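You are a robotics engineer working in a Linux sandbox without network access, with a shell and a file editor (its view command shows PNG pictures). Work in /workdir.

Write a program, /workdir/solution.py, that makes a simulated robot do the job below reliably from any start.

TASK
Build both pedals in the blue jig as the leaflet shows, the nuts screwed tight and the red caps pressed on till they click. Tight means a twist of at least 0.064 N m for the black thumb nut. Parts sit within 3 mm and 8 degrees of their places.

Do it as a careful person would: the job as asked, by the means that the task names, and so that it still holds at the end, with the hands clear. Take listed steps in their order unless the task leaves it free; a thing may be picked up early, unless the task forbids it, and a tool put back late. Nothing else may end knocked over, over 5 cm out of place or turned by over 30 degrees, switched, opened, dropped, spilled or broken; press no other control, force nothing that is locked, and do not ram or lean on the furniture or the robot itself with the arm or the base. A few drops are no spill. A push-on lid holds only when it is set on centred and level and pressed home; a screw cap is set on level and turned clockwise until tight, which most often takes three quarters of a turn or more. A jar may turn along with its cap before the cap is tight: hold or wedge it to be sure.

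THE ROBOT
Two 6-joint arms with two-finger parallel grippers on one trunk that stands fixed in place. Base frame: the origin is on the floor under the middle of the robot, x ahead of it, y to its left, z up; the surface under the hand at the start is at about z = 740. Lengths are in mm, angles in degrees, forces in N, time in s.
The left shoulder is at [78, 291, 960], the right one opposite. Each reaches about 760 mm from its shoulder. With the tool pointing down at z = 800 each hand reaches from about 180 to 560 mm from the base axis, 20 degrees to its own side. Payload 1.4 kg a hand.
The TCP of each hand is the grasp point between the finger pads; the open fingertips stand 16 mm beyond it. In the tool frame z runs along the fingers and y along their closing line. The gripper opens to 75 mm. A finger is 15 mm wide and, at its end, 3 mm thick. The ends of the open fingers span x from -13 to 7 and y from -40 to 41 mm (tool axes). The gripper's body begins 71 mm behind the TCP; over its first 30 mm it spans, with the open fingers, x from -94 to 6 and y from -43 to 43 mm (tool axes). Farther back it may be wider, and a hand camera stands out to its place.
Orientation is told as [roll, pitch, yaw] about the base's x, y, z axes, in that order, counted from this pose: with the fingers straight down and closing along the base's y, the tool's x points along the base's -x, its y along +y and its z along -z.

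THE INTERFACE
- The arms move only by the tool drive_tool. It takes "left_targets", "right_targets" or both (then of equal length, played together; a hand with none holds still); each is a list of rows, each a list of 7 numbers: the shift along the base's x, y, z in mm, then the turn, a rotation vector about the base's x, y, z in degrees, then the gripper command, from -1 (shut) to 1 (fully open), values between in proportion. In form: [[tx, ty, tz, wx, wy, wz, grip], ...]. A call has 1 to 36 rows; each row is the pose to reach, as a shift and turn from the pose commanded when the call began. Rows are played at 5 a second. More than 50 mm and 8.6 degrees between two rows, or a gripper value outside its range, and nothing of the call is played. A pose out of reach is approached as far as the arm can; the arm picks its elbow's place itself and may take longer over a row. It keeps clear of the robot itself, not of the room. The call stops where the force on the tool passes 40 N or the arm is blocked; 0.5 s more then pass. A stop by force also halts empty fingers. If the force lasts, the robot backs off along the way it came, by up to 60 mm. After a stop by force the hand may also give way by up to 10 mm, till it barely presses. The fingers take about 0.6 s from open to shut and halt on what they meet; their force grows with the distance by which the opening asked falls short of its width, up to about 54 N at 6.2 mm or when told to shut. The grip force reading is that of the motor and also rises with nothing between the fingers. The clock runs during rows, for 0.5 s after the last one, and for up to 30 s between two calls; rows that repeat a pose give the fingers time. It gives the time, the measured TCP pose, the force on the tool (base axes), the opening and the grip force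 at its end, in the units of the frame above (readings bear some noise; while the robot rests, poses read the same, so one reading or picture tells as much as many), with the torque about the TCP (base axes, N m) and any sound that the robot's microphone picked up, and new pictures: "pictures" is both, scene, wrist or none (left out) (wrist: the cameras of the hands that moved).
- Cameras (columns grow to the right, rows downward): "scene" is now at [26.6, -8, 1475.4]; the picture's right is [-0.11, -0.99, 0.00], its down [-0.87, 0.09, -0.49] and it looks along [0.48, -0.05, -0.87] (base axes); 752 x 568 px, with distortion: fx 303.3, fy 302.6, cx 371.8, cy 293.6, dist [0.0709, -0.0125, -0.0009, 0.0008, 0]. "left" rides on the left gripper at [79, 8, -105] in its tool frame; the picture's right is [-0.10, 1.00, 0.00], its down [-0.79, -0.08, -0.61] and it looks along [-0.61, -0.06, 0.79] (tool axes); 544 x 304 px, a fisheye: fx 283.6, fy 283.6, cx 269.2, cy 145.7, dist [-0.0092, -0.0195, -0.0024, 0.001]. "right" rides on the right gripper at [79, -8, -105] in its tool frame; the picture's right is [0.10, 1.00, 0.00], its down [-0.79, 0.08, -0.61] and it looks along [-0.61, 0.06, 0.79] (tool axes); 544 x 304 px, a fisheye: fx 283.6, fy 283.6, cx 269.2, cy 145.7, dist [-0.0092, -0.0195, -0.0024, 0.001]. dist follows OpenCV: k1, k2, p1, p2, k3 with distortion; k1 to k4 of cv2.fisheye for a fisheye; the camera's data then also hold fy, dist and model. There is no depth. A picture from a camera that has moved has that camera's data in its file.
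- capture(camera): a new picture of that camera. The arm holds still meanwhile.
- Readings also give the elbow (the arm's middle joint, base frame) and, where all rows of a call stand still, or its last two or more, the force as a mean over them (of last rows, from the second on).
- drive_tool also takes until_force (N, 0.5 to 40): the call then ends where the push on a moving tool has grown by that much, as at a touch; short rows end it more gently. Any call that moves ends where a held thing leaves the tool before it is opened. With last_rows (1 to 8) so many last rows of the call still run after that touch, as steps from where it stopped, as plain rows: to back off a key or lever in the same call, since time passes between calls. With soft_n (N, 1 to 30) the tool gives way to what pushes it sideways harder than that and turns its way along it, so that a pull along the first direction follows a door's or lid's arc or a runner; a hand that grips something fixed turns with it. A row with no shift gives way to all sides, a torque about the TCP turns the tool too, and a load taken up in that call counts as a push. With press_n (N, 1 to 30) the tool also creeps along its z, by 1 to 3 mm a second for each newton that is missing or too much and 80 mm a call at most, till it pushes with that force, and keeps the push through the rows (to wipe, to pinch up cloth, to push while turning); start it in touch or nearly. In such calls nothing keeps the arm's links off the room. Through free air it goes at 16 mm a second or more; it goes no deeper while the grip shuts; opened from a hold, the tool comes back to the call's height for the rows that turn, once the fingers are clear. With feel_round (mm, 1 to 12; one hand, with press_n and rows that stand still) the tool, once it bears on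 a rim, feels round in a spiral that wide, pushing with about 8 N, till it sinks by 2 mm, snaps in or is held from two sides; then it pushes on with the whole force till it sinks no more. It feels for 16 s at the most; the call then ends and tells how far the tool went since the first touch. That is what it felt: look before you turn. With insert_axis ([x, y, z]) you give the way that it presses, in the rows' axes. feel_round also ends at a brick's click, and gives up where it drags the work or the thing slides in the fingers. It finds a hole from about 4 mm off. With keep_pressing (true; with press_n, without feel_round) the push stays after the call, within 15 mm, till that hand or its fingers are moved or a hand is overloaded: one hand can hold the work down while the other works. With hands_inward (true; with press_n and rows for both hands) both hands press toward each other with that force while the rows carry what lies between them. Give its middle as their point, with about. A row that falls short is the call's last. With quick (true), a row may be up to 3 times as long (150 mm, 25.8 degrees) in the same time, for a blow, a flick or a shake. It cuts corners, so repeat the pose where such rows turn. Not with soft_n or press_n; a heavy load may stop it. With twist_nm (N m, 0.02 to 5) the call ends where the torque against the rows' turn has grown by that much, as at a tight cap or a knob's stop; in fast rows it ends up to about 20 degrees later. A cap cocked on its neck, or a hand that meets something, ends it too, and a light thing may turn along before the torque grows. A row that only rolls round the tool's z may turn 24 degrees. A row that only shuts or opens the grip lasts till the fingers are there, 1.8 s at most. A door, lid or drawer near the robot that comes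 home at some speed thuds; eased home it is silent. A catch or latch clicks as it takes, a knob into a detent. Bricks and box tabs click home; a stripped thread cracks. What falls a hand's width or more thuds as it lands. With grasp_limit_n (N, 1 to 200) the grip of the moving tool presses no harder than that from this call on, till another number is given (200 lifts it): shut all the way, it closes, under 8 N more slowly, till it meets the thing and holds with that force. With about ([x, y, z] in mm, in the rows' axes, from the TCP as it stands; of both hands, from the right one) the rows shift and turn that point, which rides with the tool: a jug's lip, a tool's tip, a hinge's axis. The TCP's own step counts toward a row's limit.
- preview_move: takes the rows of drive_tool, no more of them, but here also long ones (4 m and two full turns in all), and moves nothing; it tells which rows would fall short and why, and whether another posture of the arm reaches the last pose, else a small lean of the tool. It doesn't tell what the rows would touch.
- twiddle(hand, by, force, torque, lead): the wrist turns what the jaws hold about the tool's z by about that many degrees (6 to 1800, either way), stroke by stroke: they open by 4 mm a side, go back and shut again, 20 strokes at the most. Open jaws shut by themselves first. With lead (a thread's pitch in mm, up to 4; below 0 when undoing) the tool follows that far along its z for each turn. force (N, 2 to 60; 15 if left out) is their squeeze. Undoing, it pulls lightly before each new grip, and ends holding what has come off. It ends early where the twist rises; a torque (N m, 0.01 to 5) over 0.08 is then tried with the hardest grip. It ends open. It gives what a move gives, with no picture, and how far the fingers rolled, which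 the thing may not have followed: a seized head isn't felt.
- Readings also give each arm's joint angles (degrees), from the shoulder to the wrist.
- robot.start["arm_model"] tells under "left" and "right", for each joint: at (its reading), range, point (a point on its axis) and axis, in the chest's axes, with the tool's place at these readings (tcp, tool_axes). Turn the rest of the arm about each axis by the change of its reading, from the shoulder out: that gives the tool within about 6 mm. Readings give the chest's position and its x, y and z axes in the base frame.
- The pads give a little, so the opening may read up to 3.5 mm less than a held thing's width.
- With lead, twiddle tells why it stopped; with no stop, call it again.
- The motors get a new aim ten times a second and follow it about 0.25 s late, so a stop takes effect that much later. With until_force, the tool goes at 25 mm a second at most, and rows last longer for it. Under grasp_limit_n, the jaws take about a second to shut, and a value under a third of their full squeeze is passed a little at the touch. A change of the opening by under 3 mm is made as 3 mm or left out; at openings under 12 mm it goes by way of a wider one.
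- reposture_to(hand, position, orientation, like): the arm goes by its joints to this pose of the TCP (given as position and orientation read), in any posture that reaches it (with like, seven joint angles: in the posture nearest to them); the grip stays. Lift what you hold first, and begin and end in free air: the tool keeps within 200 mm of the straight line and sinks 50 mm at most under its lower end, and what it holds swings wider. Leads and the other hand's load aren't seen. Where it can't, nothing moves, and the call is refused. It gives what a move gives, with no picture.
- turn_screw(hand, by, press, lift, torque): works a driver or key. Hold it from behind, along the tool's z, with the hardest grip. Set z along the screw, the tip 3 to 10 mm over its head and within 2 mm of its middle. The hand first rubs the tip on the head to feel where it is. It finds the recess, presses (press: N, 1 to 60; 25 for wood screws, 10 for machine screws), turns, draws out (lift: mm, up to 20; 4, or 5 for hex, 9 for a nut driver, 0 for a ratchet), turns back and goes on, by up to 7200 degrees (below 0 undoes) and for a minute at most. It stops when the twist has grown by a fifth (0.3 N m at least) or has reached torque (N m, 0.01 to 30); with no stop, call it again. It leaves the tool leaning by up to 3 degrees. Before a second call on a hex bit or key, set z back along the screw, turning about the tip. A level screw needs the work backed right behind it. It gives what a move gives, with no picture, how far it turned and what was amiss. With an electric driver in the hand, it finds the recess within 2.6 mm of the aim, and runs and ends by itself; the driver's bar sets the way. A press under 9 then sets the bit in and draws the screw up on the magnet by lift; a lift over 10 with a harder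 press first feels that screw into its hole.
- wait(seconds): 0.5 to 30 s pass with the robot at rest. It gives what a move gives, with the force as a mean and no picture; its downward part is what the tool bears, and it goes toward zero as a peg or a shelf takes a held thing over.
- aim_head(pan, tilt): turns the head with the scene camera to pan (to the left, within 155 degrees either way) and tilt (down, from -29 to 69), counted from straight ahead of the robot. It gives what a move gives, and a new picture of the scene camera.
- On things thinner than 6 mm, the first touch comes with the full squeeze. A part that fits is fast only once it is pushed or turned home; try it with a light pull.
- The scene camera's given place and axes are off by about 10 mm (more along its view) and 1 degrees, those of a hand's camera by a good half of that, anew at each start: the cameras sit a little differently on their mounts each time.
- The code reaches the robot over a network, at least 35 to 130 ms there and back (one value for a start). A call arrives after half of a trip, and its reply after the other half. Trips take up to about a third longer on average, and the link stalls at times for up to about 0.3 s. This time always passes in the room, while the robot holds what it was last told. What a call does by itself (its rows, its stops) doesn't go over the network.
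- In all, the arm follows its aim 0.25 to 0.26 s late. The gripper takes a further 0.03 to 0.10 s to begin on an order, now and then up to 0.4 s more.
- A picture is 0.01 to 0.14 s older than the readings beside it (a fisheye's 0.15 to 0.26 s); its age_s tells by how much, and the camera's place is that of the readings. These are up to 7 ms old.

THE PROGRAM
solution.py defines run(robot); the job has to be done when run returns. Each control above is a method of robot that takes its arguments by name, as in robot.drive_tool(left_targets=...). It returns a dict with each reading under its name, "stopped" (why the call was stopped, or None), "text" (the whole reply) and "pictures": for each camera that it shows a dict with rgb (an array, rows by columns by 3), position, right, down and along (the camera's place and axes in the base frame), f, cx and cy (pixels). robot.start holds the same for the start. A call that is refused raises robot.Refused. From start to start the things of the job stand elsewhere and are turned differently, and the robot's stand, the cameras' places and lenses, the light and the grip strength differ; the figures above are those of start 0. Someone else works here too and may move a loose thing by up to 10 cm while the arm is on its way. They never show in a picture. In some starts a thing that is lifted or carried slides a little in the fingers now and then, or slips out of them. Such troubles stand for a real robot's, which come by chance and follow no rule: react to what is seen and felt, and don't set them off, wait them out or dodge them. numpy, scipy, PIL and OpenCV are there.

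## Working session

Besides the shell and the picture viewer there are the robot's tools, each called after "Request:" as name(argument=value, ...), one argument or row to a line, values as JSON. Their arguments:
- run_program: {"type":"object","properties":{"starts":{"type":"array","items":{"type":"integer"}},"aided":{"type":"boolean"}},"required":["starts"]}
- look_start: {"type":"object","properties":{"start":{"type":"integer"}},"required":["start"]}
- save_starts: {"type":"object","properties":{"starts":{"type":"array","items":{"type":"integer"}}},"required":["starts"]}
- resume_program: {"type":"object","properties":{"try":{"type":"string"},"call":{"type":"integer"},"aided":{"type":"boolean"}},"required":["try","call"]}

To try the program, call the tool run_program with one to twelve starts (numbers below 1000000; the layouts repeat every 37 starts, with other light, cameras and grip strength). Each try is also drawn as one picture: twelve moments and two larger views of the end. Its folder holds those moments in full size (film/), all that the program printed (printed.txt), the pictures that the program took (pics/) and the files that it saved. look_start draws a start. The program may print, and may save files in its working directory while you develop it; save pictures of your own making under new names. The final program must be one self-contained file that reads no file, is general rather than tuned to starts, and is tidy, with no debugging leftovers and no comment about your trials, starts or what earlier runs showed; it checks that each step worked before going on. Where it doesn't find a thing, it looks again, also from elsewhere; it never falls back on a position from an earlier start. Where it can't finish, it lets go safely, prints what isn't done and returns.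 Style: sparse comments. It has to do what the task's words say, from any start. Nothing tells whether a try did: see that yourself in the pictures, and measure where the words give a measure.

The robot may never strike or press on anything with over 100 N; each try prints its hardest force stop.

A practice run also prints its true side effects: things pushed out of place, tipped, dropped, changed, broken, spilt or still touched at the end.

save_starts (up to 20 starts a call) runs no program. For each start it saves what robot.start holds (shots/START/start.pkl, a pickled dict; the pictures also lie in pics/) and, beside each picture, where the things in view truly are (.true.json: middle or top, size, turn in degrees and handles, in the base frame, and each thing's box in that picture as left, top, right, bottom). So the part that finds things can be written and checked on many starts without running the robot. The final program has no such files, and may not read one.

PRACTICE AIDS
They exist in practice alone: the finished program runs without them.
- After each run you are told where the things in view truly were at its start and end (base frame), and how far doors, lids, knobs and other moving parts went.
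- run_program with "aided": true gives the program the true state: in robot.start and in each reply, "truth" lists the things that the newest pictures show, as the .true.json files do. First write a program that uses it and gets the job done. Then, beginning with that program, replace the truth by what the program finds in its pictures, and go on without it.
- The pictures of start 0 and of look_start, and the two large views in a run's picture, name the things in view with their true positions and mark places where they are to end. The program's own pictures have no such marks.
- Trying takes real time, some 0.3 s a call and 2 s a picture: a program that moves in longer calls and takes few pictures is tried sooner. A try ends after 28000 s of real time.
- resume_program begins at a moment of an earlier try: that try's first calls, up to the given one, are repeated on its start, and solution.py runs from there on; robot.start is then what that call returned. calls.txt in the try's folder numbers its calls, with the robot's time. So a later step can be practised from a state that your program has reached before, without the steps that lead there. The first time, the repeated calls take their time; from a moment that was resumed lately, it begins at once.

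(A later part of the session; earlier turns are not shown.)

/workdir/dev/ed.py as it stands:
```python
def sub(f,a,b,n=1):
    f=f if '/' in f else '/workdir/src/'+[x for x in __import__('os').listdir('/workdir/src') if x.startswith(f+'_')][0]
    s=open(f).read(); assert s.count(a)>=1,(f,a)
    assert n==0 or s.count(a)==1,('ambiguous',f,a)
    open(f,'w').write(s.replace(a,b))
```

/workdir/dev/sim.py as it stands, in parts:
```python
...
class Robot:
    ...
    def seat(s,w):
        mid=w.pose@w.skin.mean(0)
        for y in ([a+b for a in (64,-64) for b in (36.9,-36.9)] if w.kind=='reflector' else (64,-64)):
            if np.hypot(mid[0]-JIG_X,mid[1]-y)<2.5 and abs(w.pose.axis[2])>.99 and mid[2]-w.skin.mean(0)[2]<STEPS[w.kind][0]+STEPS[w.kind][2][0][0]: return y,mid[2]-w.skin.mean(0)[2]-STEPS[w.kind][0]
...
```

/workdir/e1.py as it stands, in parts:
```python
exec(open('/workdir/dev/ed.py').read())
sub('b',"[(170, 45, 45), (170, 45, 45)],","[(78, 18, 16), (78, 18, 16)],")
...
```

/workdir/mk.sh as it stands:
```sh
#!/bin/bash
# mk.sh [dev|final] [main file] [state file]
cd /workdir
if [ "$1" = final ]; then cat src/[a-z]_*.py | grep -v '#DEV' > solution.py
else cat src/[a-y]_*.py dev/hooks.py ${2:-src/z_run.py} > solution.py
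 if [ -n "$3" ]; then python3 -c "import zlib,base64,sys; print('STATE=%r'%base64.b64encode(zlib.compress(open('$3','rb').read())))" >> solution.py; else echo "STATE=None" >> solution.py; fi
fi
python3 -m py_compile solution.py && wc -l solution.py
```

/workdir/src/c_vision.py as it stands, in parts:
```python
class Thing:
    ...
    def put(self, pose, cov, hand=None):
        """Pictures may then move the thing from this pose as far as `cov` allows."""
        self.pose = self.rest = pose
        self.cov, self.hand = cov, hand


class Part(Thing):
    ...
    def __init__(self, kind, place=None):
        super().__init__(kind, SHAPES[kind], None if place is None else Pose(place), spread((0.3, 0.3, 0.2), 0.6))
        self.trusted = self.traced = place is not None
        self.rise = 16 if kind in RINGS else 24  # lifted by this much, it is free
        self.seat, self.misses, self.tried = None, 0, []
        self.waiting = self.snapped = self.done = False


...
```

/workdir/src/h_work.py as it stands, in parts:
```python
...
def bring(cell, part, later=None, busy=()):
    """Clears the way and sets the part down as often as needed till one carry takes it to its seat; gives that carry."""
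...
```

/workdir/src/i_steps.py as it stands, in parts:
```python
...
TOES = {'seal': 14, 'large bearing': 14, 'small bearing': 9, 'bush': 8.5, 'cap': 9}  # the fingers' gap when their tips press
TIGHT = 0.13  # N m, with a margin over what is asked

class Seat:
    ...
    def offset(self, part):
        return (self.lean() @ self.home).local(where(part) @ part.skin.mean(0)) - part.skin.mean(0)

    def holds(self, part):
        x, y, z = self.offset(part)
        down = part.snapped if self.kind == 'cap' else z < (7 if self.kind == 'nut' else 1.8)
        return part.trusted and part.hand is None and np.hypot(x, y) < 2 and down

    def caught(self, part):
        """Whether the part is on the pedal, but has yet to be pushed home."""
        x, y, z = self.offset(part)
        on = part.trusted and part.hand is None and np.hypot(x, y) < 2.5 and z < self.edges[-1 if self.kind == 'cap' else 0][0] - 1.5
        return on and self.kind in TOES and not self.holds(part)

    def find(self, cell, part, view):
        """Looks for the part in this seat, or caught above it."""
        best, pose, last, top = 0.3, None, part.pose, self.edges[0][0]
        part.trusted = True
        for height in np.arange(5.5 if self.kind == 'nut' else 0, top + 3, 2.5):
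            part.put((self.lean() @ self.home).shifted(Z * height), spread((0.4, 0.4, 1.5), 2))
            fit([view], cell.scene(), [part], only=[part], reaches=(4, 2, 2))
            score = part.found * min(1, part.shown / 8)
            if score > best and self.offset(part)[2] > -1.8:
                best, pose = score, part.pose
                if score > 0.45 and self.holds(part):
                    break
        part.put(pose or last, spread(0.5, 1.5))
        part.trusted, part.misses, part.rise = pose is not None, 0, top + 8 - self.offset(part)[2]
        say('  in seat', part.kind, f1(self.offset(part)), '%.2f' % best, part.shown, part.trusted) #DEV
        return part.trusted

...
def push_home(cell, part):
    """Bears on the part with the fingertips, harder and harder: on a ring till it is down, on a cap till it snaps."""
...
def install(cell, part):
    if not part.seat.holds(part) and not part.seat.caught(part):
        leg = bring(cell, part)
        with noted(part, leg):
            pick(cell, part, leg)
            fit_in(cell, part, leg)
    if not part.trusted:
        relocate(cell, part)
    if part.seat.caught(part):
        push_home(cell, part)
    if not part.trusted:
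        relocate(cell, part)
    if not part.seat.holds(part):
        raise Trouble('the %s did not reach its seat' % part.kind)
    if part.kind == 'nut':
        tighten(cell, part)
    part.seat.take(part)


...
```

```bash
cd /workdir && export OMP_NUM_THREADS=1 && python3 - <<'E'
exec(open('/workdir/dev/ed.py').read())
sub('i',"""        best, pose, last, top = 0.3, None, part.pose, self.edges[0][0]
        part.trusted = True
        for height in np.arange(5.5 if self.kind == 'nut' else 0, top + 3, 2.5):
            part.put(""","""        best, pose, last, top = 0.35 + 0.03 * min(len(part.tried), 4), None, part.pose, self.edges[0][0]
        heights = np.arange(5.5 if self.kind == 'nut' else 0, top + 3, 2.5)
        part.trusted = True
        for height, part.shade in itertools.product(heights, (0.45, 1) if self.kind in DIMMED else (1,)):
            part.put(""")
sub('i',"""        part.trusted, part.misses, part.rise = pose is not None, 0, top + 8 - self.offset(part)[2]""","""        part.trusted, part.shade, part.misses, part.rise = pose is not None, 1.0, 0, top + 8 - self.offset(part)[2]""")
sub('i',"""TIGHT = 0.13""","""DIMMED = ('seal', 'bush', 'cap', 'reflector')  # these look much darker in the hand's shadow
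TIGHT = 0.13""")
sub('i',"""    if not part.seat.holds(part) and not part.seat.caught(part):
        leg = bring(cell, part)""","""    if not part.seat.holds(part) and (part.pushes > 1 or not part.seat.caught(part)):
        part.pushes = 0
        leg = bring(cell, part)""")
sub('i',"""    if part.seat.caught(part):
        push_home(cell, part)""","""    if part.seat.caught(part):
        part.pushes += 1
        push_home(cell, part)""")
sub('c',"self.seat, self.misses, self.tried = None, 0, []","self.seat, self.misses, self.pushes, self.tried = None, 0, 0, []")
E
cat dev/sim.py; (timeout 560 python3 dev/sim.py stub 1 > /tmp/s1.txt 2>&1 & timeout 560 python3 dev/sim.py stub 10 > /tmp/s10.txt 2>&1; wait); tail -n 12 /tmp/s1.txt /tmp/s10.txt
```

```text
# offline harness: python3 dev/sim.py stub|render start [faults]
import sys,os,pickle,json,time,glob,shutil
mode,N=sys.argv[1],int(sys.argv[2]); FAULT=sys.argv[3] if len(sys.argv)>3 else ''
d='/workdir/off/%s_%d%s'%(mode,N,FAULT); shutil.rmtree(d,ignore_errors=True); os.makedirs(d); os.chdir(d)
for _f in sorted(glob.glob('/workdir/src/[a-y]_*.py'))+['/workdir/dev/hooks.py','/workdir/src/z_run.py']: exec(compile(open(_f).read(),_f,'exec'))
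STATE=None
from scipy.spatial.transform import Rotation as Rot
rng=np.random.default_rng(N)
def truths(n): return [t for c in ('scene','left','right') for t in json.load(open(f'/workdir/shots/{n%37}/pics/000_{c}.true.json'))['things']]
O=np.mean(np.unique([t['centre'] for t in truths(N) if t['name']=='large pedal bearing'],axis=0),0); O[2]=752
BASE=Pose(O)
def world():
    W=[Thing(k,SHAPES[k],Pose(p)) for k,p in HOMES]
    for c,t in {tuple(t['centre']):t for t in truths(N) if t['name']=='pedal body'}.items():
        p=np.array(c)-O; yaw,tilt=t['yaw'],t['tilt']; flip=180*rng.integers(2)
        R=turn(Z,yaw+90+flip)@turn(Y,tilt if tilt>20 else 0)
        if N%37==15 and p[1]>0: R=turn(Z,yaw+flip+90)@turn(X,90); p=np.array((216,143,31.))
        W.append(Thing('body',SHAPES['body'],Pose(p-R@(0,0,40),R)))
    caps=pickle.load(open('/workdir/dev/caps.pkl','rb')).get(N%37,[])[:2]
    for kind,count in (('body',2-sum(w.kind=='body' for w in W)),('cap',2)):
      for k in range(count):
        if kind=='cap' and k<len(caps):
            p,ax=caps[k]; R=swing(Z,ax*rng.choice((1,-1))) if abs(ax[2])<.5 else np.eye(3)
            p=np.r_[p[:2],floor_at(p)+(13 if abs(ax[2])<.5 else 13.5)]; W.append(Thing('cap',SHAPES['cap'],Pose(p-R@(0,0,13.5),R)))
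        else:
            W.append(Thing(kind,SHAPES[kind])); scatter(W[-1],W)
    return W
def scatter(w,W,near=None,rest=None):
    sh=Silhouette(w.kind,[],[]); pts=np.vstack([o.pose@o.skin for o in W if o is not w]+[BOARD.skin[BOARD.skin[:,2]>1]])
    for _ in range(5000):
        p=rng.uniform((-70,-340),(200,340)) if near is None else near[:2]+rng.uniform(-70,70,2)
        pose=sh.resting(p,turn(Z,rng.uniform(0,360))@(np.eye(3) if rest is None else rest),floor_at(p)); s=pose@w.skin
        if len({floor_at(q) for q in s})==1 and floor_at(p)<5 and within(s).all() and np.linalg.norm(pts-pose@sh.middle,axis=1).min()>sh.radius*.9+8: w.pose=pose; return
    raise SystemExit('no scatter')
BOARD=Thing('board',board_solids()); W=world()
for w in W: w.holder=None; w.fine=np.vstack([s.skin(1.0) for s in w.solids]); w.at=None
WORST={}
class Robot:
    class Refused(Exception): pass
    def __init__(s):
        s.start=pickle.load(open(f'/workdir/shots/{N%37}/start.pkl','rb')); s.t=0; s.cmd={}; s.read={}; s.gap={}; s.mount={}; s.arm={}; s.held={}; s.bulk={}; s.picks=0; s.room=None
        chest=Pose(s.start['chest position'],square(np.array(s.start['chest axes']).T))
        for h in ('left','right'):
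            r,p,y=s.start[h+'_orientation']; s.cmd[h]=s.read[h]=Pose(s.start[h+'_position'],turn(Z,y)@turn(Y,p)@turn(X,r)@DOWN); s.gap[h]=75.; s.held[h]=None
            s.mount[h]=s.cmd[h].inv()@camera_pose(s.start['pictures'][h]); s.arm[h]=Arm(s.start['arm_model'][h],chest)
    def true(s,h): return BASE.inv()@s.read[h]
    def reply(s,stopped=None,heard=None,pictures={}):
        r=dict(stopped=stopped,text='',time=s.t,pictures=pictures,heard=heard)
        for h in s.cmd:
            r[h+'_position']=s.read[h].p.copy(); r[h+'_orientation']=Rot.from_matrix(s.read[h].R@DOWN).as_euler('xyz',degrees=True)
            r[h+'_finger_gap']=s.gap[h]; r[h+'_contact_force']=np.zeros(3); r[h+'_moment']=np.zeros(3)
        return r
    def seat(s,w):
        mid=w.pose@w.skin.mean(0)
        for y in ([a+b for a in (64,-64) for b in (36.9,-36.9)] if w.kind=='reflector' else (64,-64)):
            if np.hypot(mid[0]-JIG_X,mid[1]-y)<2.5 and abs(w.pose.axis[2])>.99 and mid[2]-w.skin.mean(0)[2]<STEPS[w.kind][0]+STEPS[w.kind][2][0][0]: return y,mid[2]-w.skin.mean(0)[2]-STEPS[w.kind][0]
    def let_go(s,h):
        w=s.held[h]; s.held[h]=None; s.room=None; seat=s.seat(w)
        if seat:
            if w.at is None: w.at={'nut':5.8,'cap':3.5,'small bearing':5.5,'seal':8*(N%2),'bush':6.8*(N%2)}.get(w.kind,0)
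            w.pose=Pose((JIG_X,seat[0],STEPS[w.kind][0]+w.at))
        else:
            rest=max(RESTS[w.kind]+((INVERTED,) if w.kind in RINGS else ()),key=lambda R:max(abs(R[2]@w.pose.R[2]) if abs(R[2,2])<.5 else R[2]@w.pose.R[2],-1))
            up=w.pose.R[2]; want=rest[2]*(np.sign(rest[2]@up) if abs(rest[2,2])<.5 else 1)
            if w.kind not in SYMMETRY and abs(up[2])<.7: want=unit(up*(1,1,0))
            mid=w.pose@w.skin.mean(0); w.pose=w.pose.turned(swing(w.pose.R@want,Z),mid); drop=(w.pose@w.skin)[:,2].min()-floor_at(mid); w.pose=w.pose.shifted(-Z*drop)
            say('    WORLD let go',w.kind,f1(w.pose.p),'drop %.1f'%drop)
    def drive_tool(s,left_targets=None,right_targets=None,**o):
        h='left' if left_targets else 'right'; rows=left_targets or right_targets; origin=s.cmd[h]; last=np.zeros(6); stopped=heard=None
        if not 1<=len(rows)<=36: raise s.Refused('rows')
        for row in rows:
            x=np.r_[row[:3],np.radians(row[3:6])]; step=Pose().moved(x).minus(Pose().moved(last)); last=x
            if np.linalg.norm(step[:3])>50 or np.degrees(np.linalg.norm(step[3:]))>8.6 or not np.isfinite(row).all(): raise s.Refused('step too long %s'%f6(step))
        for row in rows:
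            s.t+=.2; before=s.true(h); s.cmd[h]=s.read[h]=origin.moved(np.r_[row[:3],np.radians(row[3:6])]); ask=(row[6]+1)*37.5
            room=s.arm[h].inverse(s.cmd[h].p[None],s.cmd[h].R[None])[1]
            if room.min()<0: say('    WORLD out of reach',h,f1(room))
            w=s.held[h]
            if w is not None and ask>s.gap[h]+1: s.let_go(h); w=None
            if w is None:
                s.gap[h]=ask
                if ask<1:
                    def wide(c):
                        q=s.true(h).local(c.pose@c.fine); q=q[(np.abs(q[:,0])<6.3)&(q[:,2]<14)&(q[:,2]>-13)&(np.abs(q[:,1])<s.was+2)]
                        return -np.ptp(q[:,1]) if len(q) else 0
                    for c in sorted(W,key=wide):
                        q=s.true(h).local(c.pose@c.fine); q=q[(np.abs(q[:,0])<6.3)&(q[:,2]<14)&(q[:,2]>-13)&(np.abs(q[:,1])<s.was+2)]
                        if len(q):
                            w=s.held[h]=c; s.gap[h]=np.ptp(q[:,1])-.7; c.rel=(s.true(h).inv()@c.pose).shifted(-Y*(q[:,1].max()+q[:,1].min())/2*(c.at is None)); s.room=None; s.carried=0
                            if c.at is None: s.picks+=1
                            break
                else: s.was=ask/2
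            if w is None and s.gap[h]<15:
                toe=min((s.true(h)@(x,0,14) for x in (6.3,-5.7)),key=lambda p:p[2])
                for c in W:
                    if c.at is not None and c.kind in TOES and np.hypot(*(toe-c.pose.p)[:2])<12:
                        deep=c.pose.p[2]+c.skin[:,2].max()-toe[2]
                        if c.at and deep>9: c.pose=c.pose.shifted(-Z*c.at); deep-=c.at; c.at=0; heard='snap' if c.kind=='cap' else None
                        if deep>0: s.read[h]=s.read[h].shifted(Z*deep); toe=toe+Z*deep
            if w is not None:
                w.pose=s.true(h)@w.rel; seat=s.seat(w); s.carried+=1
                if seat:
                    floor=w.at if w.at is not None else {'nut':5.8,'cap':3.5}.get(w.kind,0)
                    if w.kind=='nut' and seat[1]<floor+.5:
                        floor=w.at=floor+wrap(s.true(h).yaw-before.yaw)/360*0+(-wrap((before@Pose(R=DOWN)).yaw-(s.true(h)@Pose(R=DOWN)).yaw)/360)
                        if floor<0: floor=w.at=0; stopped='stopped: the torque grew by the amount asked'
                    pass
                    if seat[1]<floor: s.read[h]=s.read[h].shifted(Z*(floor-seat[1])); w.pose=s.true(h)@w.rel
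                elif w.at is None:
                    low=(w.pose@w.skin)[:,2].min()-floor_at(w.pose@w.skin.mean(0))
                    if low<0 and s.carried>8: s.read[h]=s.read[h].shifted(-Z*low); w.pose=s.true(h)@w.rel
                    if s.carried==12 and 'slide' in FAULT and s.picks%3==0: w.rel=w.rel.turned(turn(Y,rng.uniform(-8,8)),Z*7).shifted(Z*rng.uniform(0,3)); say('    WORLD slide')
                    if s.carried==16 and 'drop' in FAULT and s.picks%5==1:
                        s.held[h]=None; s.gap[h]=0; s.room=None; scatter(w,W,w.pose.p,RESTS[w.kind][-1] if w.kind not in RINGS else None); say('    WORLD drop',w.kind,f1(w.pose.p),f1(w.pose.axis)); w=None
            if mode=='stub':
                s.room=s.room or Room([BOARD]+[c for c in W if c not in s.held.values()])
                g=round(s.gap[h]); s.bulk[h,g]=s.bulk.get((h,g)) or Bulk(hand_solids(g,s.mount[h]))
                gap=s.room.clearance(s.true(h),s.bulk[h,g],5)
                if gap<0: say('    WORLD collision %.1f'%gap,h,f1(s.true(h).p))
                if w is not None and not s.seat(w) and s.carried>14:
                    q=w.pose.local(s.room.points); q=q[np.linalg.norm(q-w.skin.mean(0),axis=1)<70]
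                    if len(q) and min(so.distance(q).min() for so in w.solids)<-.5: say('    WORLD load collision',w.kind,f1(w.pose.p))
            if stopped: s.cmd[h]=s.read[h]; break
        s.t+=.6
        if 'move' in FAULT and s.t>getattr(s,'next',90):
            s.next=s.t+200; w=rng.choice([w for w in W if w.at is None and w.kind in STRAYS and w not in s.held.values()] or [None])
            if w: scatter(w,W,w.pose.p); s.room=None; say('    WORLD moved',w.kind,f1(w.pose.p))
        return s.reply(stopped,heard)
    def wait(s,seconds): s.t+=seconds; return s.reply()
    def shot(s,name,cam):
        p=dict(s.start['pictures'][name]); c=BASE@cam; p.update(position=c.p,right=c.R[:,0],down=c.R[:,1],along=c.R[:,2]); s.t+=.3
        if mode=='render':
            v=View(p,cam); things=[BOARD]+W
            for h in s.cmd: things.append(Thing('f',finger_solids(s.gap[h]),s.true(h)))
            uv=np.stack(np.meshgrid(*(np.arange(n,dtype=float) for n in v.size)),-1).reshape(-1,2)
            col=np.mean([trace(v,things,v.rays(uv+o))[1] for o in ((-.25,-.25),(.25,.25))],0).reshape(v.rgb.shape)
            p['rgb']=np.clip(cv2.GaussianBlur(col,(0,0),.6)+rng.normal(0,2,col.shape),0,255).astype(np.uint8)
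        return s.reply(pictures={name:p})
    def capture(s,camera): return s.shot(camera,s.true(camera)@s.mount[camera])
    def aim_head(s,pan,tilt): return s.shot('scene',BASE.inv()@camera_pose(s.start['pictures']['scene']))
ROBOT=Robot()
Hand.calibrate=lambda s,p:1
def checkpoint(c,extra=None): say('== checkpoint',stamp(c))
if mode=='stub':
    def twin(part): return min((w for w in W if w.kind==part.kind),key=lambda w:np.linalg.norm(w.pose@w.skin.mean(0)-where(part)@part.skin.mean(0)))
    def off(w,part): return np.linalg.norm(w.pose@w.skin.mean(0)-where(part)@part.skin.mean(0))
    class V: pass
    def look(cell,hand,*free,learn=True):
        cell.robot.capture(camera=hand.side); v=V(); v.pose=ROBOT.true(hand.side); v.camera=v.pose@hand.mount; v.good=v.fisheye=True
        if learn: hand.learn(v.pose,spread(.2,.06)/2)
        for part in free:
            w=twin(part); part.shown=50; part.found=0.8 if off(w,part)<6 else 0
            if part.found and not part.done:
                pose=w.pose if part.hand is None else v.pose.inv()@w.pose; mid=part.pose@part.skin.mean(0)
                part.pose=part.pose.turned(swing(part.pose.axis,pose.axis*np.sign(pose.axis@part.pose.axis)),mid).shifted(pose@w.skin.mean(0)-mid)
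        LOG.append(0); return v
    Cell.look=look
    def follow(*a): pass
    def overview(cell):
        for hand in cell.hands: cell.park(hand)
        return BASE,None
    def hunt(cell,part,view=None):
        part.trusted=False
        w=min((w for w in W if w.kind==part.kind and all(not o.trusted or o.kind!=w.kind or off(w,o)>8 for o in cell.parts)),key=lambda w:off(w,part))
        mid=w.pose@w.skin.mean(0); views=[]
        for k in range(2): views.append(glance(cell,np.r_[mid[:2],floor_at(mid)+10],views))
        pose=Pose(w.pose.p) if w.pose.axis[2]>.997 and w.kind not in SYMMETRY else w.pose
        part.put(pose,spread(1,1)); part.trusted,part.traced,part.misses,part.rise=True,True,0,24
    def find(seat,cell,part,view):
        w=twin(part) ; part.trusted=np.linalg.norm((w.pose.p-seat.home.p)[:2])<2; part.rise=seat.edges[0][0]+8
        if part.trusted: part.put(w.pose,spread(.5,1.5))
        return part.trusted
    Seat.find=find
t0=time.process_time()
run(ROBOT)
log=open('log.txt').read()
print(mode,N,FAULT,'placed',sum(w.at==0 for w in W),'of',len(W),'sim t %.0f cpu %.0f looks %d'%(ROBOT.t,time.process_time()-t0,len(LOG)),{k:log.count(k) for k in ('TROUBLE','WORLD coll','WORLD load','out of reach','set down','in the way','Traceback') if k in log})
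==> /tmp/s1.txt <==
Both pedals are built.
stub 1  placed 20 of 20 sim t 1055 cpu 59 looks 159 {'WORLD coll': 128}

==> /tmp/s10.txt <==
Both pedals are built.
stub 10  placed 20 of 20 sim t 1049 cpu 79 looks 160 {'WORLD coll': 55, 'set down': 2, 'in the way': 1}
```

```bash
cd /workdir && export OMP_NUM_THREADS=1 && ./mk.sh dev && cp -r src bak/src_r021 && nohup nice -n 19 bash -c 'for a in "1 slide" "5 drop" "19 move" "10 drop" "3 move" "15 slide" "23" "2" "14" "16" "17" "25" "33" "20" "36"; do timeout 900 python3 dev/sim.py stub $a 2>&1 | tail -n 6; done' > /tmp/faults.txt 2>&1 &
sleep 3
```

```text
2251 solution.py
```

Request:
run_program(
  starts=[47,52,60,56],
)

```text
start 47: the program ran to its end; ended at 1353 s after 678 calls; force stops 0; side effects: none; picture: runs/021_start47/film.png
truly, at the start (base frame, mm): pedal spindle middle [383.0, 258.0, 814.0], turned -89.0 degrees; green shaft seal middle [282.0, 130.0, 764.0], turned -90.0 degrees; large pedal bearing middle [282.0, 20.0, 765.0], turned -90.0 degrees; pedal body middle [425.0, 224.0, 772.0], turned 51.0 degrees; small pedal bearing middle [282.0, 185.0, 765.0], turned -90.0 degrees; brass bush middle [282.0, 75.0, 766.0], turned -90.0 degrees; amber reflector middle [370.0, 140.0, 782.0], turned -90.0 degrees; amber reflector middle [370.0, 195.0, 782.0], turned -90.0 degrees; pedal spindle middle [385.0, -305.0, 814.0], turned -90.0 degrees; green shaft seal middle [282.0, -180.0, 764.0], turned -90.0 degrees; large pedal bearing middle [282.0, -70.0, 765.0], turned -90.0 degrees; pedal body middle [312.0, -373.0, 780.0], turned -176.0 degrees; small pedal bearing middle [282.0, -235.0, 765.0], turned -90.0 degrees; brass bush middle [282.0, -125.0, 766.0], turned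 -90.0 degrees; amber reflector middle [370.0, -190.0, 782.0], turned -90.0 degrees; amber reflector middle [370.0, -245.0, 782.0], turned -90.0 degrees
truly, at the end (base frame, mm): pedal body middle [432.0, 39.0, 820.0], turned -91.0 degrees; amber reflector middle [432.0, 2.0, 824.0], turned -90.0 degrees; amber reflector middle [433.0, 76.0, 824.0], turned -90.0 degrees; pedal spindle middle [432.0, -89.0, 816.0], turned -91.0 degrees; green shaft seal middle [432.0, -89.0, 778.0], turned 165.0 degrees; pedal body middle [432.0, -90.0, 820.0], turned -90.0 degrees; amber reflector middle [432.0, -53.0, 824.0], turned -88.0 degrees; amber reflector middle [432.0, -127.0, 824.0], turned -90.0 degrees; red dust cap middle [432.0, 39.0, 870.0], turned -179.0 degrees; red dust cap middle [432.0, -90.0, 870.0], turned 81.0 degrees; folded red jersey middle [355.0, -525.0, 771.0], turned -89.0 degrees; folded red jersey middle [365.0, -521.0, 750.0], turned -91.0 degrees; new bearing middle [488.0, 463.0, 762.0], turned -90.0 degrees; scrap tin middle [575.0, 425.0, 754.0], turned -90.0 degrees; yellow cloth middle [637.0, -434.0, 760.0], its own corners [[664.0, -559.0, 741.0], [631.0, -428.0, 741.0], [518.0, -338.0, 741.0], [736.0, -412.0, 741.0]], 31% lying open
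Both pedals are built.

start 52: the program ran to its end; ended at 1624 s after 838 calls; force stops 0; side effects: none; picture: runs/021_start52/film.png
truly, at the start (base frame, mm): pedal spindle middle [535.0, 255.0, 814.0], turned -90.0 degrees; green shaft seal middle [432.0, 130.0, 764.0], turned -90.0 degrees; large pedal bearing middle [432.0, 20.0, 765.0], turned -90.0 degrees; pedal body middle [648.0, 118.0, 766.0], turned -162.0 degrees; small pedal bearing middle [432.0, 185.0, 765.0], turned -90.0 degrees; brass bush middle [432.0, 75.0, 766.0], turned -90.0 degrees; amber reflector middle [520.0, 140.0, 782.0], turned -90.0 degrees; amber reflector middle [520.0, 195.0, 782.0], turned -90.0 degrees; pedal spindle middle [535.0, -305.0, 814.0], turned -90.0 degrees; green shaft seal middle [432.0, -180.0, 764.0], turned -90.0 degrees; large pedal bearing middle [432.0, -70.0, 765.0], turned -90.0 degrees; pedal body middle [578.0, -384.0, 756.0], turned -27.0 degrees; small pedal bearing middle [432.0, -235.0, 765.0], turned -90.0 degrees; brass bush middle [432.0, -125.0, 766.0], turned -90.0 degrees; amber reflector middle [520.0, -190.0, 782.0], turned -90.0 degrees; amber reflector middle [520.0, -245.0, 782.0], turned -90.0 degrees
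truly, at the end (base frame, mm): green shaft seal middle [583.0, 39.0, 778.0], turned -165.0 degrees; pedal body middle [582.0, 39.0, 820.0], turned -89.0 degrees; amber reflector middle [583.0, 2.0, 824.0], turned -90.0 degrees; amber reflector middle [582.0, 76.0, 824.0], turned -90.0 degrees; pedal spindle middle [583.0, -89.0, 816.0], turned -92.0 degrees; green shaft seal middle [583.0, -89.0, 778.0], turned -108.0 degrees; pedal body middle [583.0, -89.0, 820.0], turned 91.0 degrees; amber reflector middle [582.0, -52.0, 824.0], turned -90.0 degrees; amber reflector middle [583.0, -126.0, 824.0], turned -88.0 degrees; red dust cap middle [582.0, 39.0, 870.0], turned 170.0 degrees; red dust cap middle [583.0, -89.0, 870.0], turned 111.0 degrees; folded red jersey middle [504.0, -526.0, 771.0], turned -89.0 degrees; folded red jersey middle [514.0, -523.0, 750.0], turned -92.0 degrees; new bearing middle [638.0, 463.0, 762.0], turned -90.0 degrees
Both pedals are built.

start 60: the program ran to its end; ended at 1246 s after 607 calls; force stops 0; side effects: none; picture: runs/021_start60/film.png
truly, at the start (base frame, mm): pedal spindle middle [385.0, 155.0, 814.0], turned -90.0 degrees; green shaft seal middle [282.0, 30.0, 764.0], turned -90.0 degrees; large pedal bearing middle [282.0, -80.0, 765.0], turned -90.0 degrees; pedal body middle [552.0, -36.0, 753.0], turned 70.0 degrees; small pedal bearing middle [282.0, 85.0, 765.0], turned -90.0 degrees; brass bush middle [282.0, -25.0, 766.0], turned -90.0 degrees; amber reflector middle [370.0, 40.0, 782.0], turned -90.0 degrees; amber reflector middle [370.0, 95.0, 782.0], turned -90.0 degrees; pedal spindle middle [385.0, -405.0, 814.0], turned -90.0 degrees; green shaft seal middle [282.0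, -280.0, 764.0], turned -90.0 degrees; large pedal bearing middle [282.0, -170.0, 765.0], turned -90.0 degrees; pedal body middle [463.0, -415.0, 792.0], turned -156.0 degrees; small pedal bearing middle [282.0, -335.0, 765.0], turned -90.0 degrees; brass bush middle [282.0, -225.0, 766.0], turned -90.0 degrees; amber reflector middle [370.0, -290.0, 782.0], turned -90.0 degrees; amber reflector middle [370.0, -345.0, 782.0], turned -90.0 degrees
truly, at the end (base frame, mm): pedal body middle [432.0, -61.0, 820.0], turned 90.0 degrees; amber reflector middle [432.0, -98.0, 824.0], turned -91.0 degrees; amber reflector middle [432.0, -24.0, 824.0], turned -90.0 degrees; pedal body middle [432.0, -189.0, 820.0], turned -89.0 degrees; brass bush middle [432.0, -189.0, 864.0], turned -123.0 degrees; amber reflector middle [432.0, -153.0, 824.0], turned -89.0 degrees; amber reflector middle [432.0, -226.0, 824.0], turned -89.0 degrees; red dust cap middle [432.0, -61.0, 870.0], turned -94.0 degrees; black thumb nut middle [432.0, -189.0, 874.0], turned 9.0 degrees; red dust cap middle [432.0, -189.0, 870.0], turned -62.0 degrees; new bearing middle [488.0, 363.0, 762.0], turned -90.0 degrees; folded red jersey middle [355.0, -625.0, 771.0], turned -89.0 degrees; folded red jersey middle [365.0, -621.0, 750.0], turned -91.0 degrees; pedal parts board middle [370.0, -125.0, 755.0], turned -90.0 degrees; pedal jig middle [432.0, -125.0, 773.0], turned -90.0 degrees; scrap tin middle [575.0, 325.0, 754.0], turned -90.0 degrees
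Both pedals are built.

start 56: the program ran to its end; ended at 250 s after 127 calls; force stops 0; side effects: none; picture: runs/021_start56/film.png
truly, at the start (base frame, mm): pedal spindle middle [485.0, 305.0, 814.0], turned -90.0 degrees; green shaft seal middle [382.0, 180.0, 764.0], turned -90.0 degrees; large pedal bearing middle [382.0, 70.0, 765.0], turned -90.0 degrees; pedal body middle [597.0, 175.0, 792.0], turned 90.0 degrees; small pedal bearing middle [382.0, 235.0, 765.0], turned -90.0 degrees; brass bush middle [382.0, 125.0, 766.0], turned -90.0 degrees; amber reflector middle [470.0, 190.0, 782.0], turned -90.0 degrees; amber reflector middle [470.0, 245.0, 782.0], turned -90.0 degrees; pedal spindle middle [485.0, -255.0, 814.0], turned -90.0 degrees; green shaft seal middle [382.0, -130.0, 764.0], turned -90.0 degrees; large pedal bearing middle [382.0, -20.0, 765.0], turned -90.0 degrees; pedal body middle [437.0, -14.0, 792.0], turned -109.0 degrees; small pedal bearing middle [382.0, -185.0, 765.0], turned -90.0 degrees; brass bush middle [382.0, -75.0, 766.0], turned -90.0 degrees; amber reflector middle [470.0, -140.0, 782.0], turned -90.0 degrees; amber reflector middle [470.0, -195.0, 782.0], turned -90.0 degrees
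truly, at the end (base frame, mm): pedal spindle middle [532.0, 89.0, 816.0], turned -150.0 degrees; green shaft seal middle [532.0, 89.0, 778.0], turned -105.0 degrees; large pedal bearing middle [382.0, 70.0, 765.0], turned -90.0 degrees; pedal body middle [597.0, 175.0, 792.0], turned 90.0 degrees; small pedal bearing middle [382.0, 235.0, 765.0], turned -90.0 degrees; brass bush middle [382.0, 125.0, 766.0], turned -90.0 degrees; amber reflector middle [470.0, 190.0, 782.0], turned -90.0 degrees; amber reflector middle [470.0, 245.0, 782.0], turned -90.0 degrees; pedal spindle middle [532.0, -39.0, 816.0], turned -90.0 degrees; green shaft seal middle [532.0, -39.0, 778.0], turned -77.0 degrees; large pedal bearing middle [532.0, -38.0, 783.0], turned -56.0 degrees; pedal body middle [437.0, -14.0, 792.0], turned -109.0 degrees; small pedal bearing middle [382.0, -185.0, 765.0], turned -90.0 degrees; brass bush middle [382.0, -75.0, 766.0], turned -90.0 degrees; amber reflector middle [470.0, -140.0, 782.0], turned -90.0 degrees; amber reflector middle [470.0, -195.0, 782.0], turned -90.0 degrees
Trying again: the right hand cannot line up
Trying again: there is no place for the large bearing
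Trying again: there is no place for the large bearing
Trying again: there is no place for the large bearing
Trying again: there is no place for the large bearing
Giving up: there is no place for the large bearing
Stopped: a step failed 6 times
Not fitted: large bearing, large bearing, bush, bush, small bearing, small bearing, nut, nut, reflector, reflector, reflector, reflector, body, body, cap, cap
```

```bash
cd /workdir && cat lg.sh && cat /tmp/faults.txt && tail -n 60 runs/021_start56/log.txt
```

```text
#!/bin/bash
# lg.sh run_start [from-call to-call] : compact log
f=/workdir/runs/$1/log.txt
if [ -z "$2" ]; then grep -v -E '^  #|^    miss |checkpoint|^pick|^  shut|^later|^  STOP|  raised|  hunt|missing\?' $f | sed -E 's/ gap [0-9.]+ F/ F/; s/ to\[[-0-9. ]*\]//; s/ r[0-9]+\)/)/' | cut -c1-150
else awk -v a=$2 -v b=$3 '{ if (match($0,/[ (]c[0-9]+ /)) c=substr($0,RSTART+2,RLENGTH-3)+0; if (c>=a && c<=b) print }' $f | cut -c1-185; fi
Both pedals are built.
stub 1 slide placed 20 of 20 sim t 1063 cpu 62 looks 163 {'WORLD coll': 129}
Trying again: there is no way to carry the spindle
Trying again: there is no way to carry the spindle
Giving up: there is no way to carry the spindle
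Stopped: a step failed 6 times
Not fitted: large bearing, large bearing, bush, bush, seal, seal, small bearing, small bearing, nut, nut, reflector, reflector, reflector, reflector, spindle, spindle, body, body, cap, cap
stub 5 drop placed 0 of 20 sim t 148 cpu 72 looks 26 {'TROUBLE': 6}
Trying again: the body is not where it was
Trying again: the cap is not where it was
Both pedals are built.
stub 19 move placed 20 of 20 sim t 1112 cpu 46 looks 172 {'TROUBLE': 2, 'WORLD coll': 92}
no scatter
no scatter
Trying again: the right hand cannot line up
Both pedals are built.
stub 15 slide placed 20 of 20 sim t 1434 cpu 60 looks 227 {'TROUBLE': 1, 'WORLD coll': 107, 'set down': 7}
Trying again: there is no way to carry the cap
Trying again: there is no way to carry the cap
Giving up: there is no way to carry the cap
Stopped: a step failed 6 times
Not fitted: reflector, reflector, reflector, reflector, cap, cap
stub 23  placed 14 of 20 sim t 994 cpu 169 looks 141 {'TROUBLE': 9, 'WORLD coll': 197, 'set down': 1}
Both pedals are built.
stub 2  placed 20 of 20 sim t 1179 cpu 42 looks 192 {'WORLD coll': 29, 'set down': 4}
Both pedals are built.
stub 14  placed 20 of 20 sim t 1101 cpu 93 looks 172 {'WORLD coll': 56, 'set down': 3}
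Both pedals are built.
stub 16  placed 20 of 20 sim t 1071 cpu 42 looks 165 {'WORLD coll': 37, 'set down': 1}
Both pedals are built.
stub 17  placed 20 of 20 sim t 1165 cpu 93 looks 169 {'WORLD coll': 174, 'set down': 2}
Trying again: there is no way to carry the body
Trying again: there is no way to carry the body
Giving up: there is no way to carry the body
Stopped: a step failed 6 times
Not fitted: bush, bush, small bearing, small bearing, nut, nut, reflector, reflector, reflector, reflector, body, cap, cap
stub 25  placed 7 of 20 sim t 1458 cpu 294 looks 334 {'TROUBLE': 6, 'WORLD coll': 30, 'set down': 39, 'in the way': 36}
Both pedals are built.
stub 33  placed 20 of 20 sim t 1220 cpu 30 looks 186 {'WORLD coll': 107, 'set down': 2}
Both pedals are built.
stub 20  placed 20 of 20 sim t 1000 cpu 36 looks 151 {'WORLD coll': 50}
Both pedals are built.
stub 36  placed 20 of 20 sim t 1010 cpu 30 looks 156 {'WORLD coll': 42}
  #24 c74 l 781 0.83 e[-0.3 0.2 0.1][0.1 -0.0 -0.0] | seal 82 0.50 d[-0.5 0.1 -0.3][-0.6 -0.5 0.9]
  #25 c77 l 584 0.91 e[0.3 0.5 0.4][0.1 0.0 0.0] | seal 83 0.37 d[0.0 -0.1 -0.0][-0.3 0.1 0.4] | spindle 50 0.80 d[-0.0 0.1 -0.0][0.1 0.1 -0.0]
    miss 0.2 0.3 2.6 [0.5 -0.1 0.1] gap 22.3 F[0.0 0.0 1.5] lag[0.0 -0.1 2.2]
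  #26 c79 l 603 0.93 e[0.1 -0.1 -0.5][0.1 0.1 -0.0] | seal 81 0.31 d[-0.1 0.1 0.0][-0.1 0.1 0.2] | spindle 55 0.80 d[0.0 -0.1 0.0][-0.1 -0.1 0.0]
    miss -0.5 0.1 -1.5 [0.4 0.4 0.0] gap 22.3 F[2.4 -2.5 -0.7] lag[-0.4 0.3 -1.0]
  edge 100 at 94.9 [0.5 0.0] gap 22.3 F[-0.6 -0.7 0.4] lag[0.7 0.0 1.0]
  lowered [0.8 0.5 8.1] gap 22.3 F[-1.6 0.6 1.6] lag[0.7 0.1 1.6]
  #27 c83 l 761 0.69 e[0.4 0.2 0.4][0.0 0.1 -0.1]
  in seat seal [0.4 -0.2 0.3] 0.62 70 True
== checkpoint (c84 t173 r284) {'drive_tool': 199, 'aim_head': 2, 'capture': 51}
route seal l(-45,35)(-30,35) g[0.0 2.0] d8 to[149.8 -64.0] 3.8  (c84 t173 r286)
pick seal [0.0 -155.0 10.0] l(-45,35)(-30,35) g[0.0 2.0] d8 to[149.8 -64.0] (c84 t173 r286)
  #28 c86 l 810 0.89 e[1.9 0.9 -0.6][0.3 -0.4 0.0] | seal 105 0.80 d[0.1 -0.0 0.0][0.2 0.2 -0.0]
  #29 c88 l 797 0.83 e[0.3 -0.0 -0.2][0.1 0.0 0.1] | seal 97 0.72 d[0.0 0.0 0.0][-0.1 -0.3 -0.0]
    miss 0.8 1.9 -0.2 [0.4 0.3 0.1] gap 32.2 F[-1.4 1.9 1.3] lag[1.9 0.5 -0.0]
  #30 c90 l 790 0.82 e[1.1 0.7 -0.5][0.2 0.0 0.1] | seal 99 0.60 d[0.1 -0.1 0.0][0.1 0.1 0.0]
    miss -0.5 1.5 -2.1 [0.1 -0.1 0.2] gap 32.2 F[2.5 -2.0 -1.5] lag[0.3 0.5 -1.6]
  #31 c92 l 784 0.81 e[0.6 0.0 0.2][-0.0 -0.0 0.0] | seal 96 0.71 d[-0.1 0.0 0.0][0.2 -0.1 -0.0]
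    miss 0.3 0.6 -0.5 [-0.1 -0.1 0.1] gap 32.2 F[-0.6 1.2 -1.1] lag[0.2 0.2 -0.6]
  shut gap 22.3 F[0.7 0.4 -0.2] lag[0.3 0.2 -0.1]
  #32 c95 l 846 0.85 e[0.5 0.7 -1.4][0.1 -0.0 0.1] | seal 80 0.49 d[-0.7 -0.0 -0.5][-0.3 -0.6 0.5]
  #33 c98 l 347 0.89 e[-0.4 -0.4 1.5][-0.2 0.0 0.0] | seal 80 0.40 d[0.0 0.0 0.1][-0.3 0.2 0.5] | spindle 57 0.98 d[0.0 -0.0 -0.0][0.1 0.0 -0.0]
    miss 0.3 -1.0 2.9 [0.5 -0.1 -0.0] gap 22.3 F[-3.4 0.8 -1.1] lag[0.1 -0.4 1.4]
  #34 c100 l 383 0.89 e[0.0 0.2 -0.7][0.1 0.0 0.1] | seal 82 0.38 d[-0.0 0.0 0.0][0.1 0.1 -0.1] | spindle 62 0.97 d[0.0 0.1 -0.0][-0.0 -0.0 0.0]
    miss -0.7 0.6 -1.9 [0.2 0.3 0.0] gap 22.3 F[2.9 -2.5 -0.8] lag[-0.3 0.9 -1.2]
  edge 100 at 93.9 [-0.5 0.8] gap 22.3 F[-0.5 -1.0 0.3] lag[-0.1 0.6 -0.1]
  lowered [0.1 0.6 8.7] gap 22.3 F[1.8 -0.9 0.4] lag[-0.4 0.0 2.1]
  #35 c104 l 499 0.79 e[0.4 -0.2 0.8][-0.1 -0.4 -0.2]
  in seat seal [-0.0 0.0 1.0] 0.38 0 True
== checkpoint (c105 t208 r358) {'drive_tool': 249, 'aim_head': 2, 'capture': 69}
route large bearing r(0,25)(30,25) g[0.0 3.5] d12 to[149.8 -64.0] 1.5  (c105 t208 r358)
pick large bearing [0.0 -45.0 10.0] r(0,25)(30,25) g[0.0 3.5] d12 to[149.8 -64.0] (c105 t208 r358)
  #36 c108 r 1205 0.91 e[-0.7 -0.6 1.5][-0.0 -0.0 0.1] | large bearing 98 0.56 d[-0.0 0.0 0.0][0.1 -0.4 -0.0]
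  #37 c110 r 1033 0.87 e[-0.2 -1.0 -0.1][-0.0 0.0 0.1] | large bearing 84 0.58 d[0.3 0.0 0.1][0.1 0.4 0.0]
    miss -0.8 -1.0 0.5 [-0.3 -0.4 0.1] gap 30.1 F[-0.7 0.4 0.8] lag[0.4 -0.3 1.0]
  #38 c112 r 1038 0.86 e[0.8 -1.0 0.3][0.0 -0.0 -0.1] | large bearing 85 0.56 d[0.0 -0.0 0.0][0.0 0.1 0.0]
    miss -0.3 -1.6 0.5 [0.1 -0.0 -0.2] gap 30.1 F[0.3 0.1 2.1] lag[0.1 -0.6 0.4]
  #39 c114 r 1031 0.85 e[0.6 -0.8 -0.5][-0.0 0.1 -0.2] | large bearing 85 0.60 d[-0.0 0.0 -0.1][-0.1 0.0 -0.0]
    miss 0.5 -1.5 -0.1 [0.2 -0.1 -0.2] gap 30.1 F[1.4 1.9 -0.9] lag[0.9 -0.1 0.3]
  shut gap 19.8 F[0.2 -0.3 0.2] lag[0.4 -0.6 0.0]
  #40 c117 r 1104 0.89 e[0.2 -0.1 0.0][-0.1 -0.0 -0.0] | large bearing 71 0.58 d[-0.4 0.0 -0.0][-0.4 -1.8 0.4]
  #41 c121 r 901 0.87 e[-7.9 -4.3 -11.0][-0.6 1.0 -0.0] | large bearing 74 0.80 d[-0.2 0.1 0.4][-0.2 -0.1 0.2] | spindle 78 0.97 d[-0.2 0.3 0.0][-0.0 0.0 0.0]
    miss -3.0 -0.1 -4.7 [0.6 -0.6 -0.2] gap 19.8 F[-8.4 -4.4 -2.7] lag[4.7 3.3 6.0]
  raised: the right hand cannot line up
TROUBLE the right hand cannot line up (c121 t236 r398)
  raised: there is no place for the large bearing
TROUBLE there is no place for the large bearing (c121 t236 r398)
  raised: there is no place for the large bearing
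TROUBLE there is no place for the large bearing (c121 t236 r398)
  raised: there is no place for the large bearing
TROUBLE there is no place for the large bearing (c121 t236 r398)
  raised: there is no place for the large bearing
TROUBLE there is no place for the large bearing (c121 t236 r398)
  raised: there is no place for the large bearing
TROUBLE there is no place for the large bearing (c121 t236 r399)
  raised: a step failed 6 times
  raised: there is no place for the large bearing
  STOP stopped in row 2 (right hand): the force on the tool changed by as much as was asked; the commanded pose now lies on the row's line, as far along as t
  TEXT c125 right hand out of reach, approached as far as the arm can: row 4 (row 4: the arm can't take that pose from this posture; short by 7.0 mm and 0.0 degrees)
END ['large bearing', 'large bearing', 'bush', 'bush', 'small bearing', 'small bearing', 'nut', 'nut', 'reflector', 'reflector', 'reflector', 'reflector', 'body', 'body', 'cap', 'cap'] (c127 t250 r412)
```

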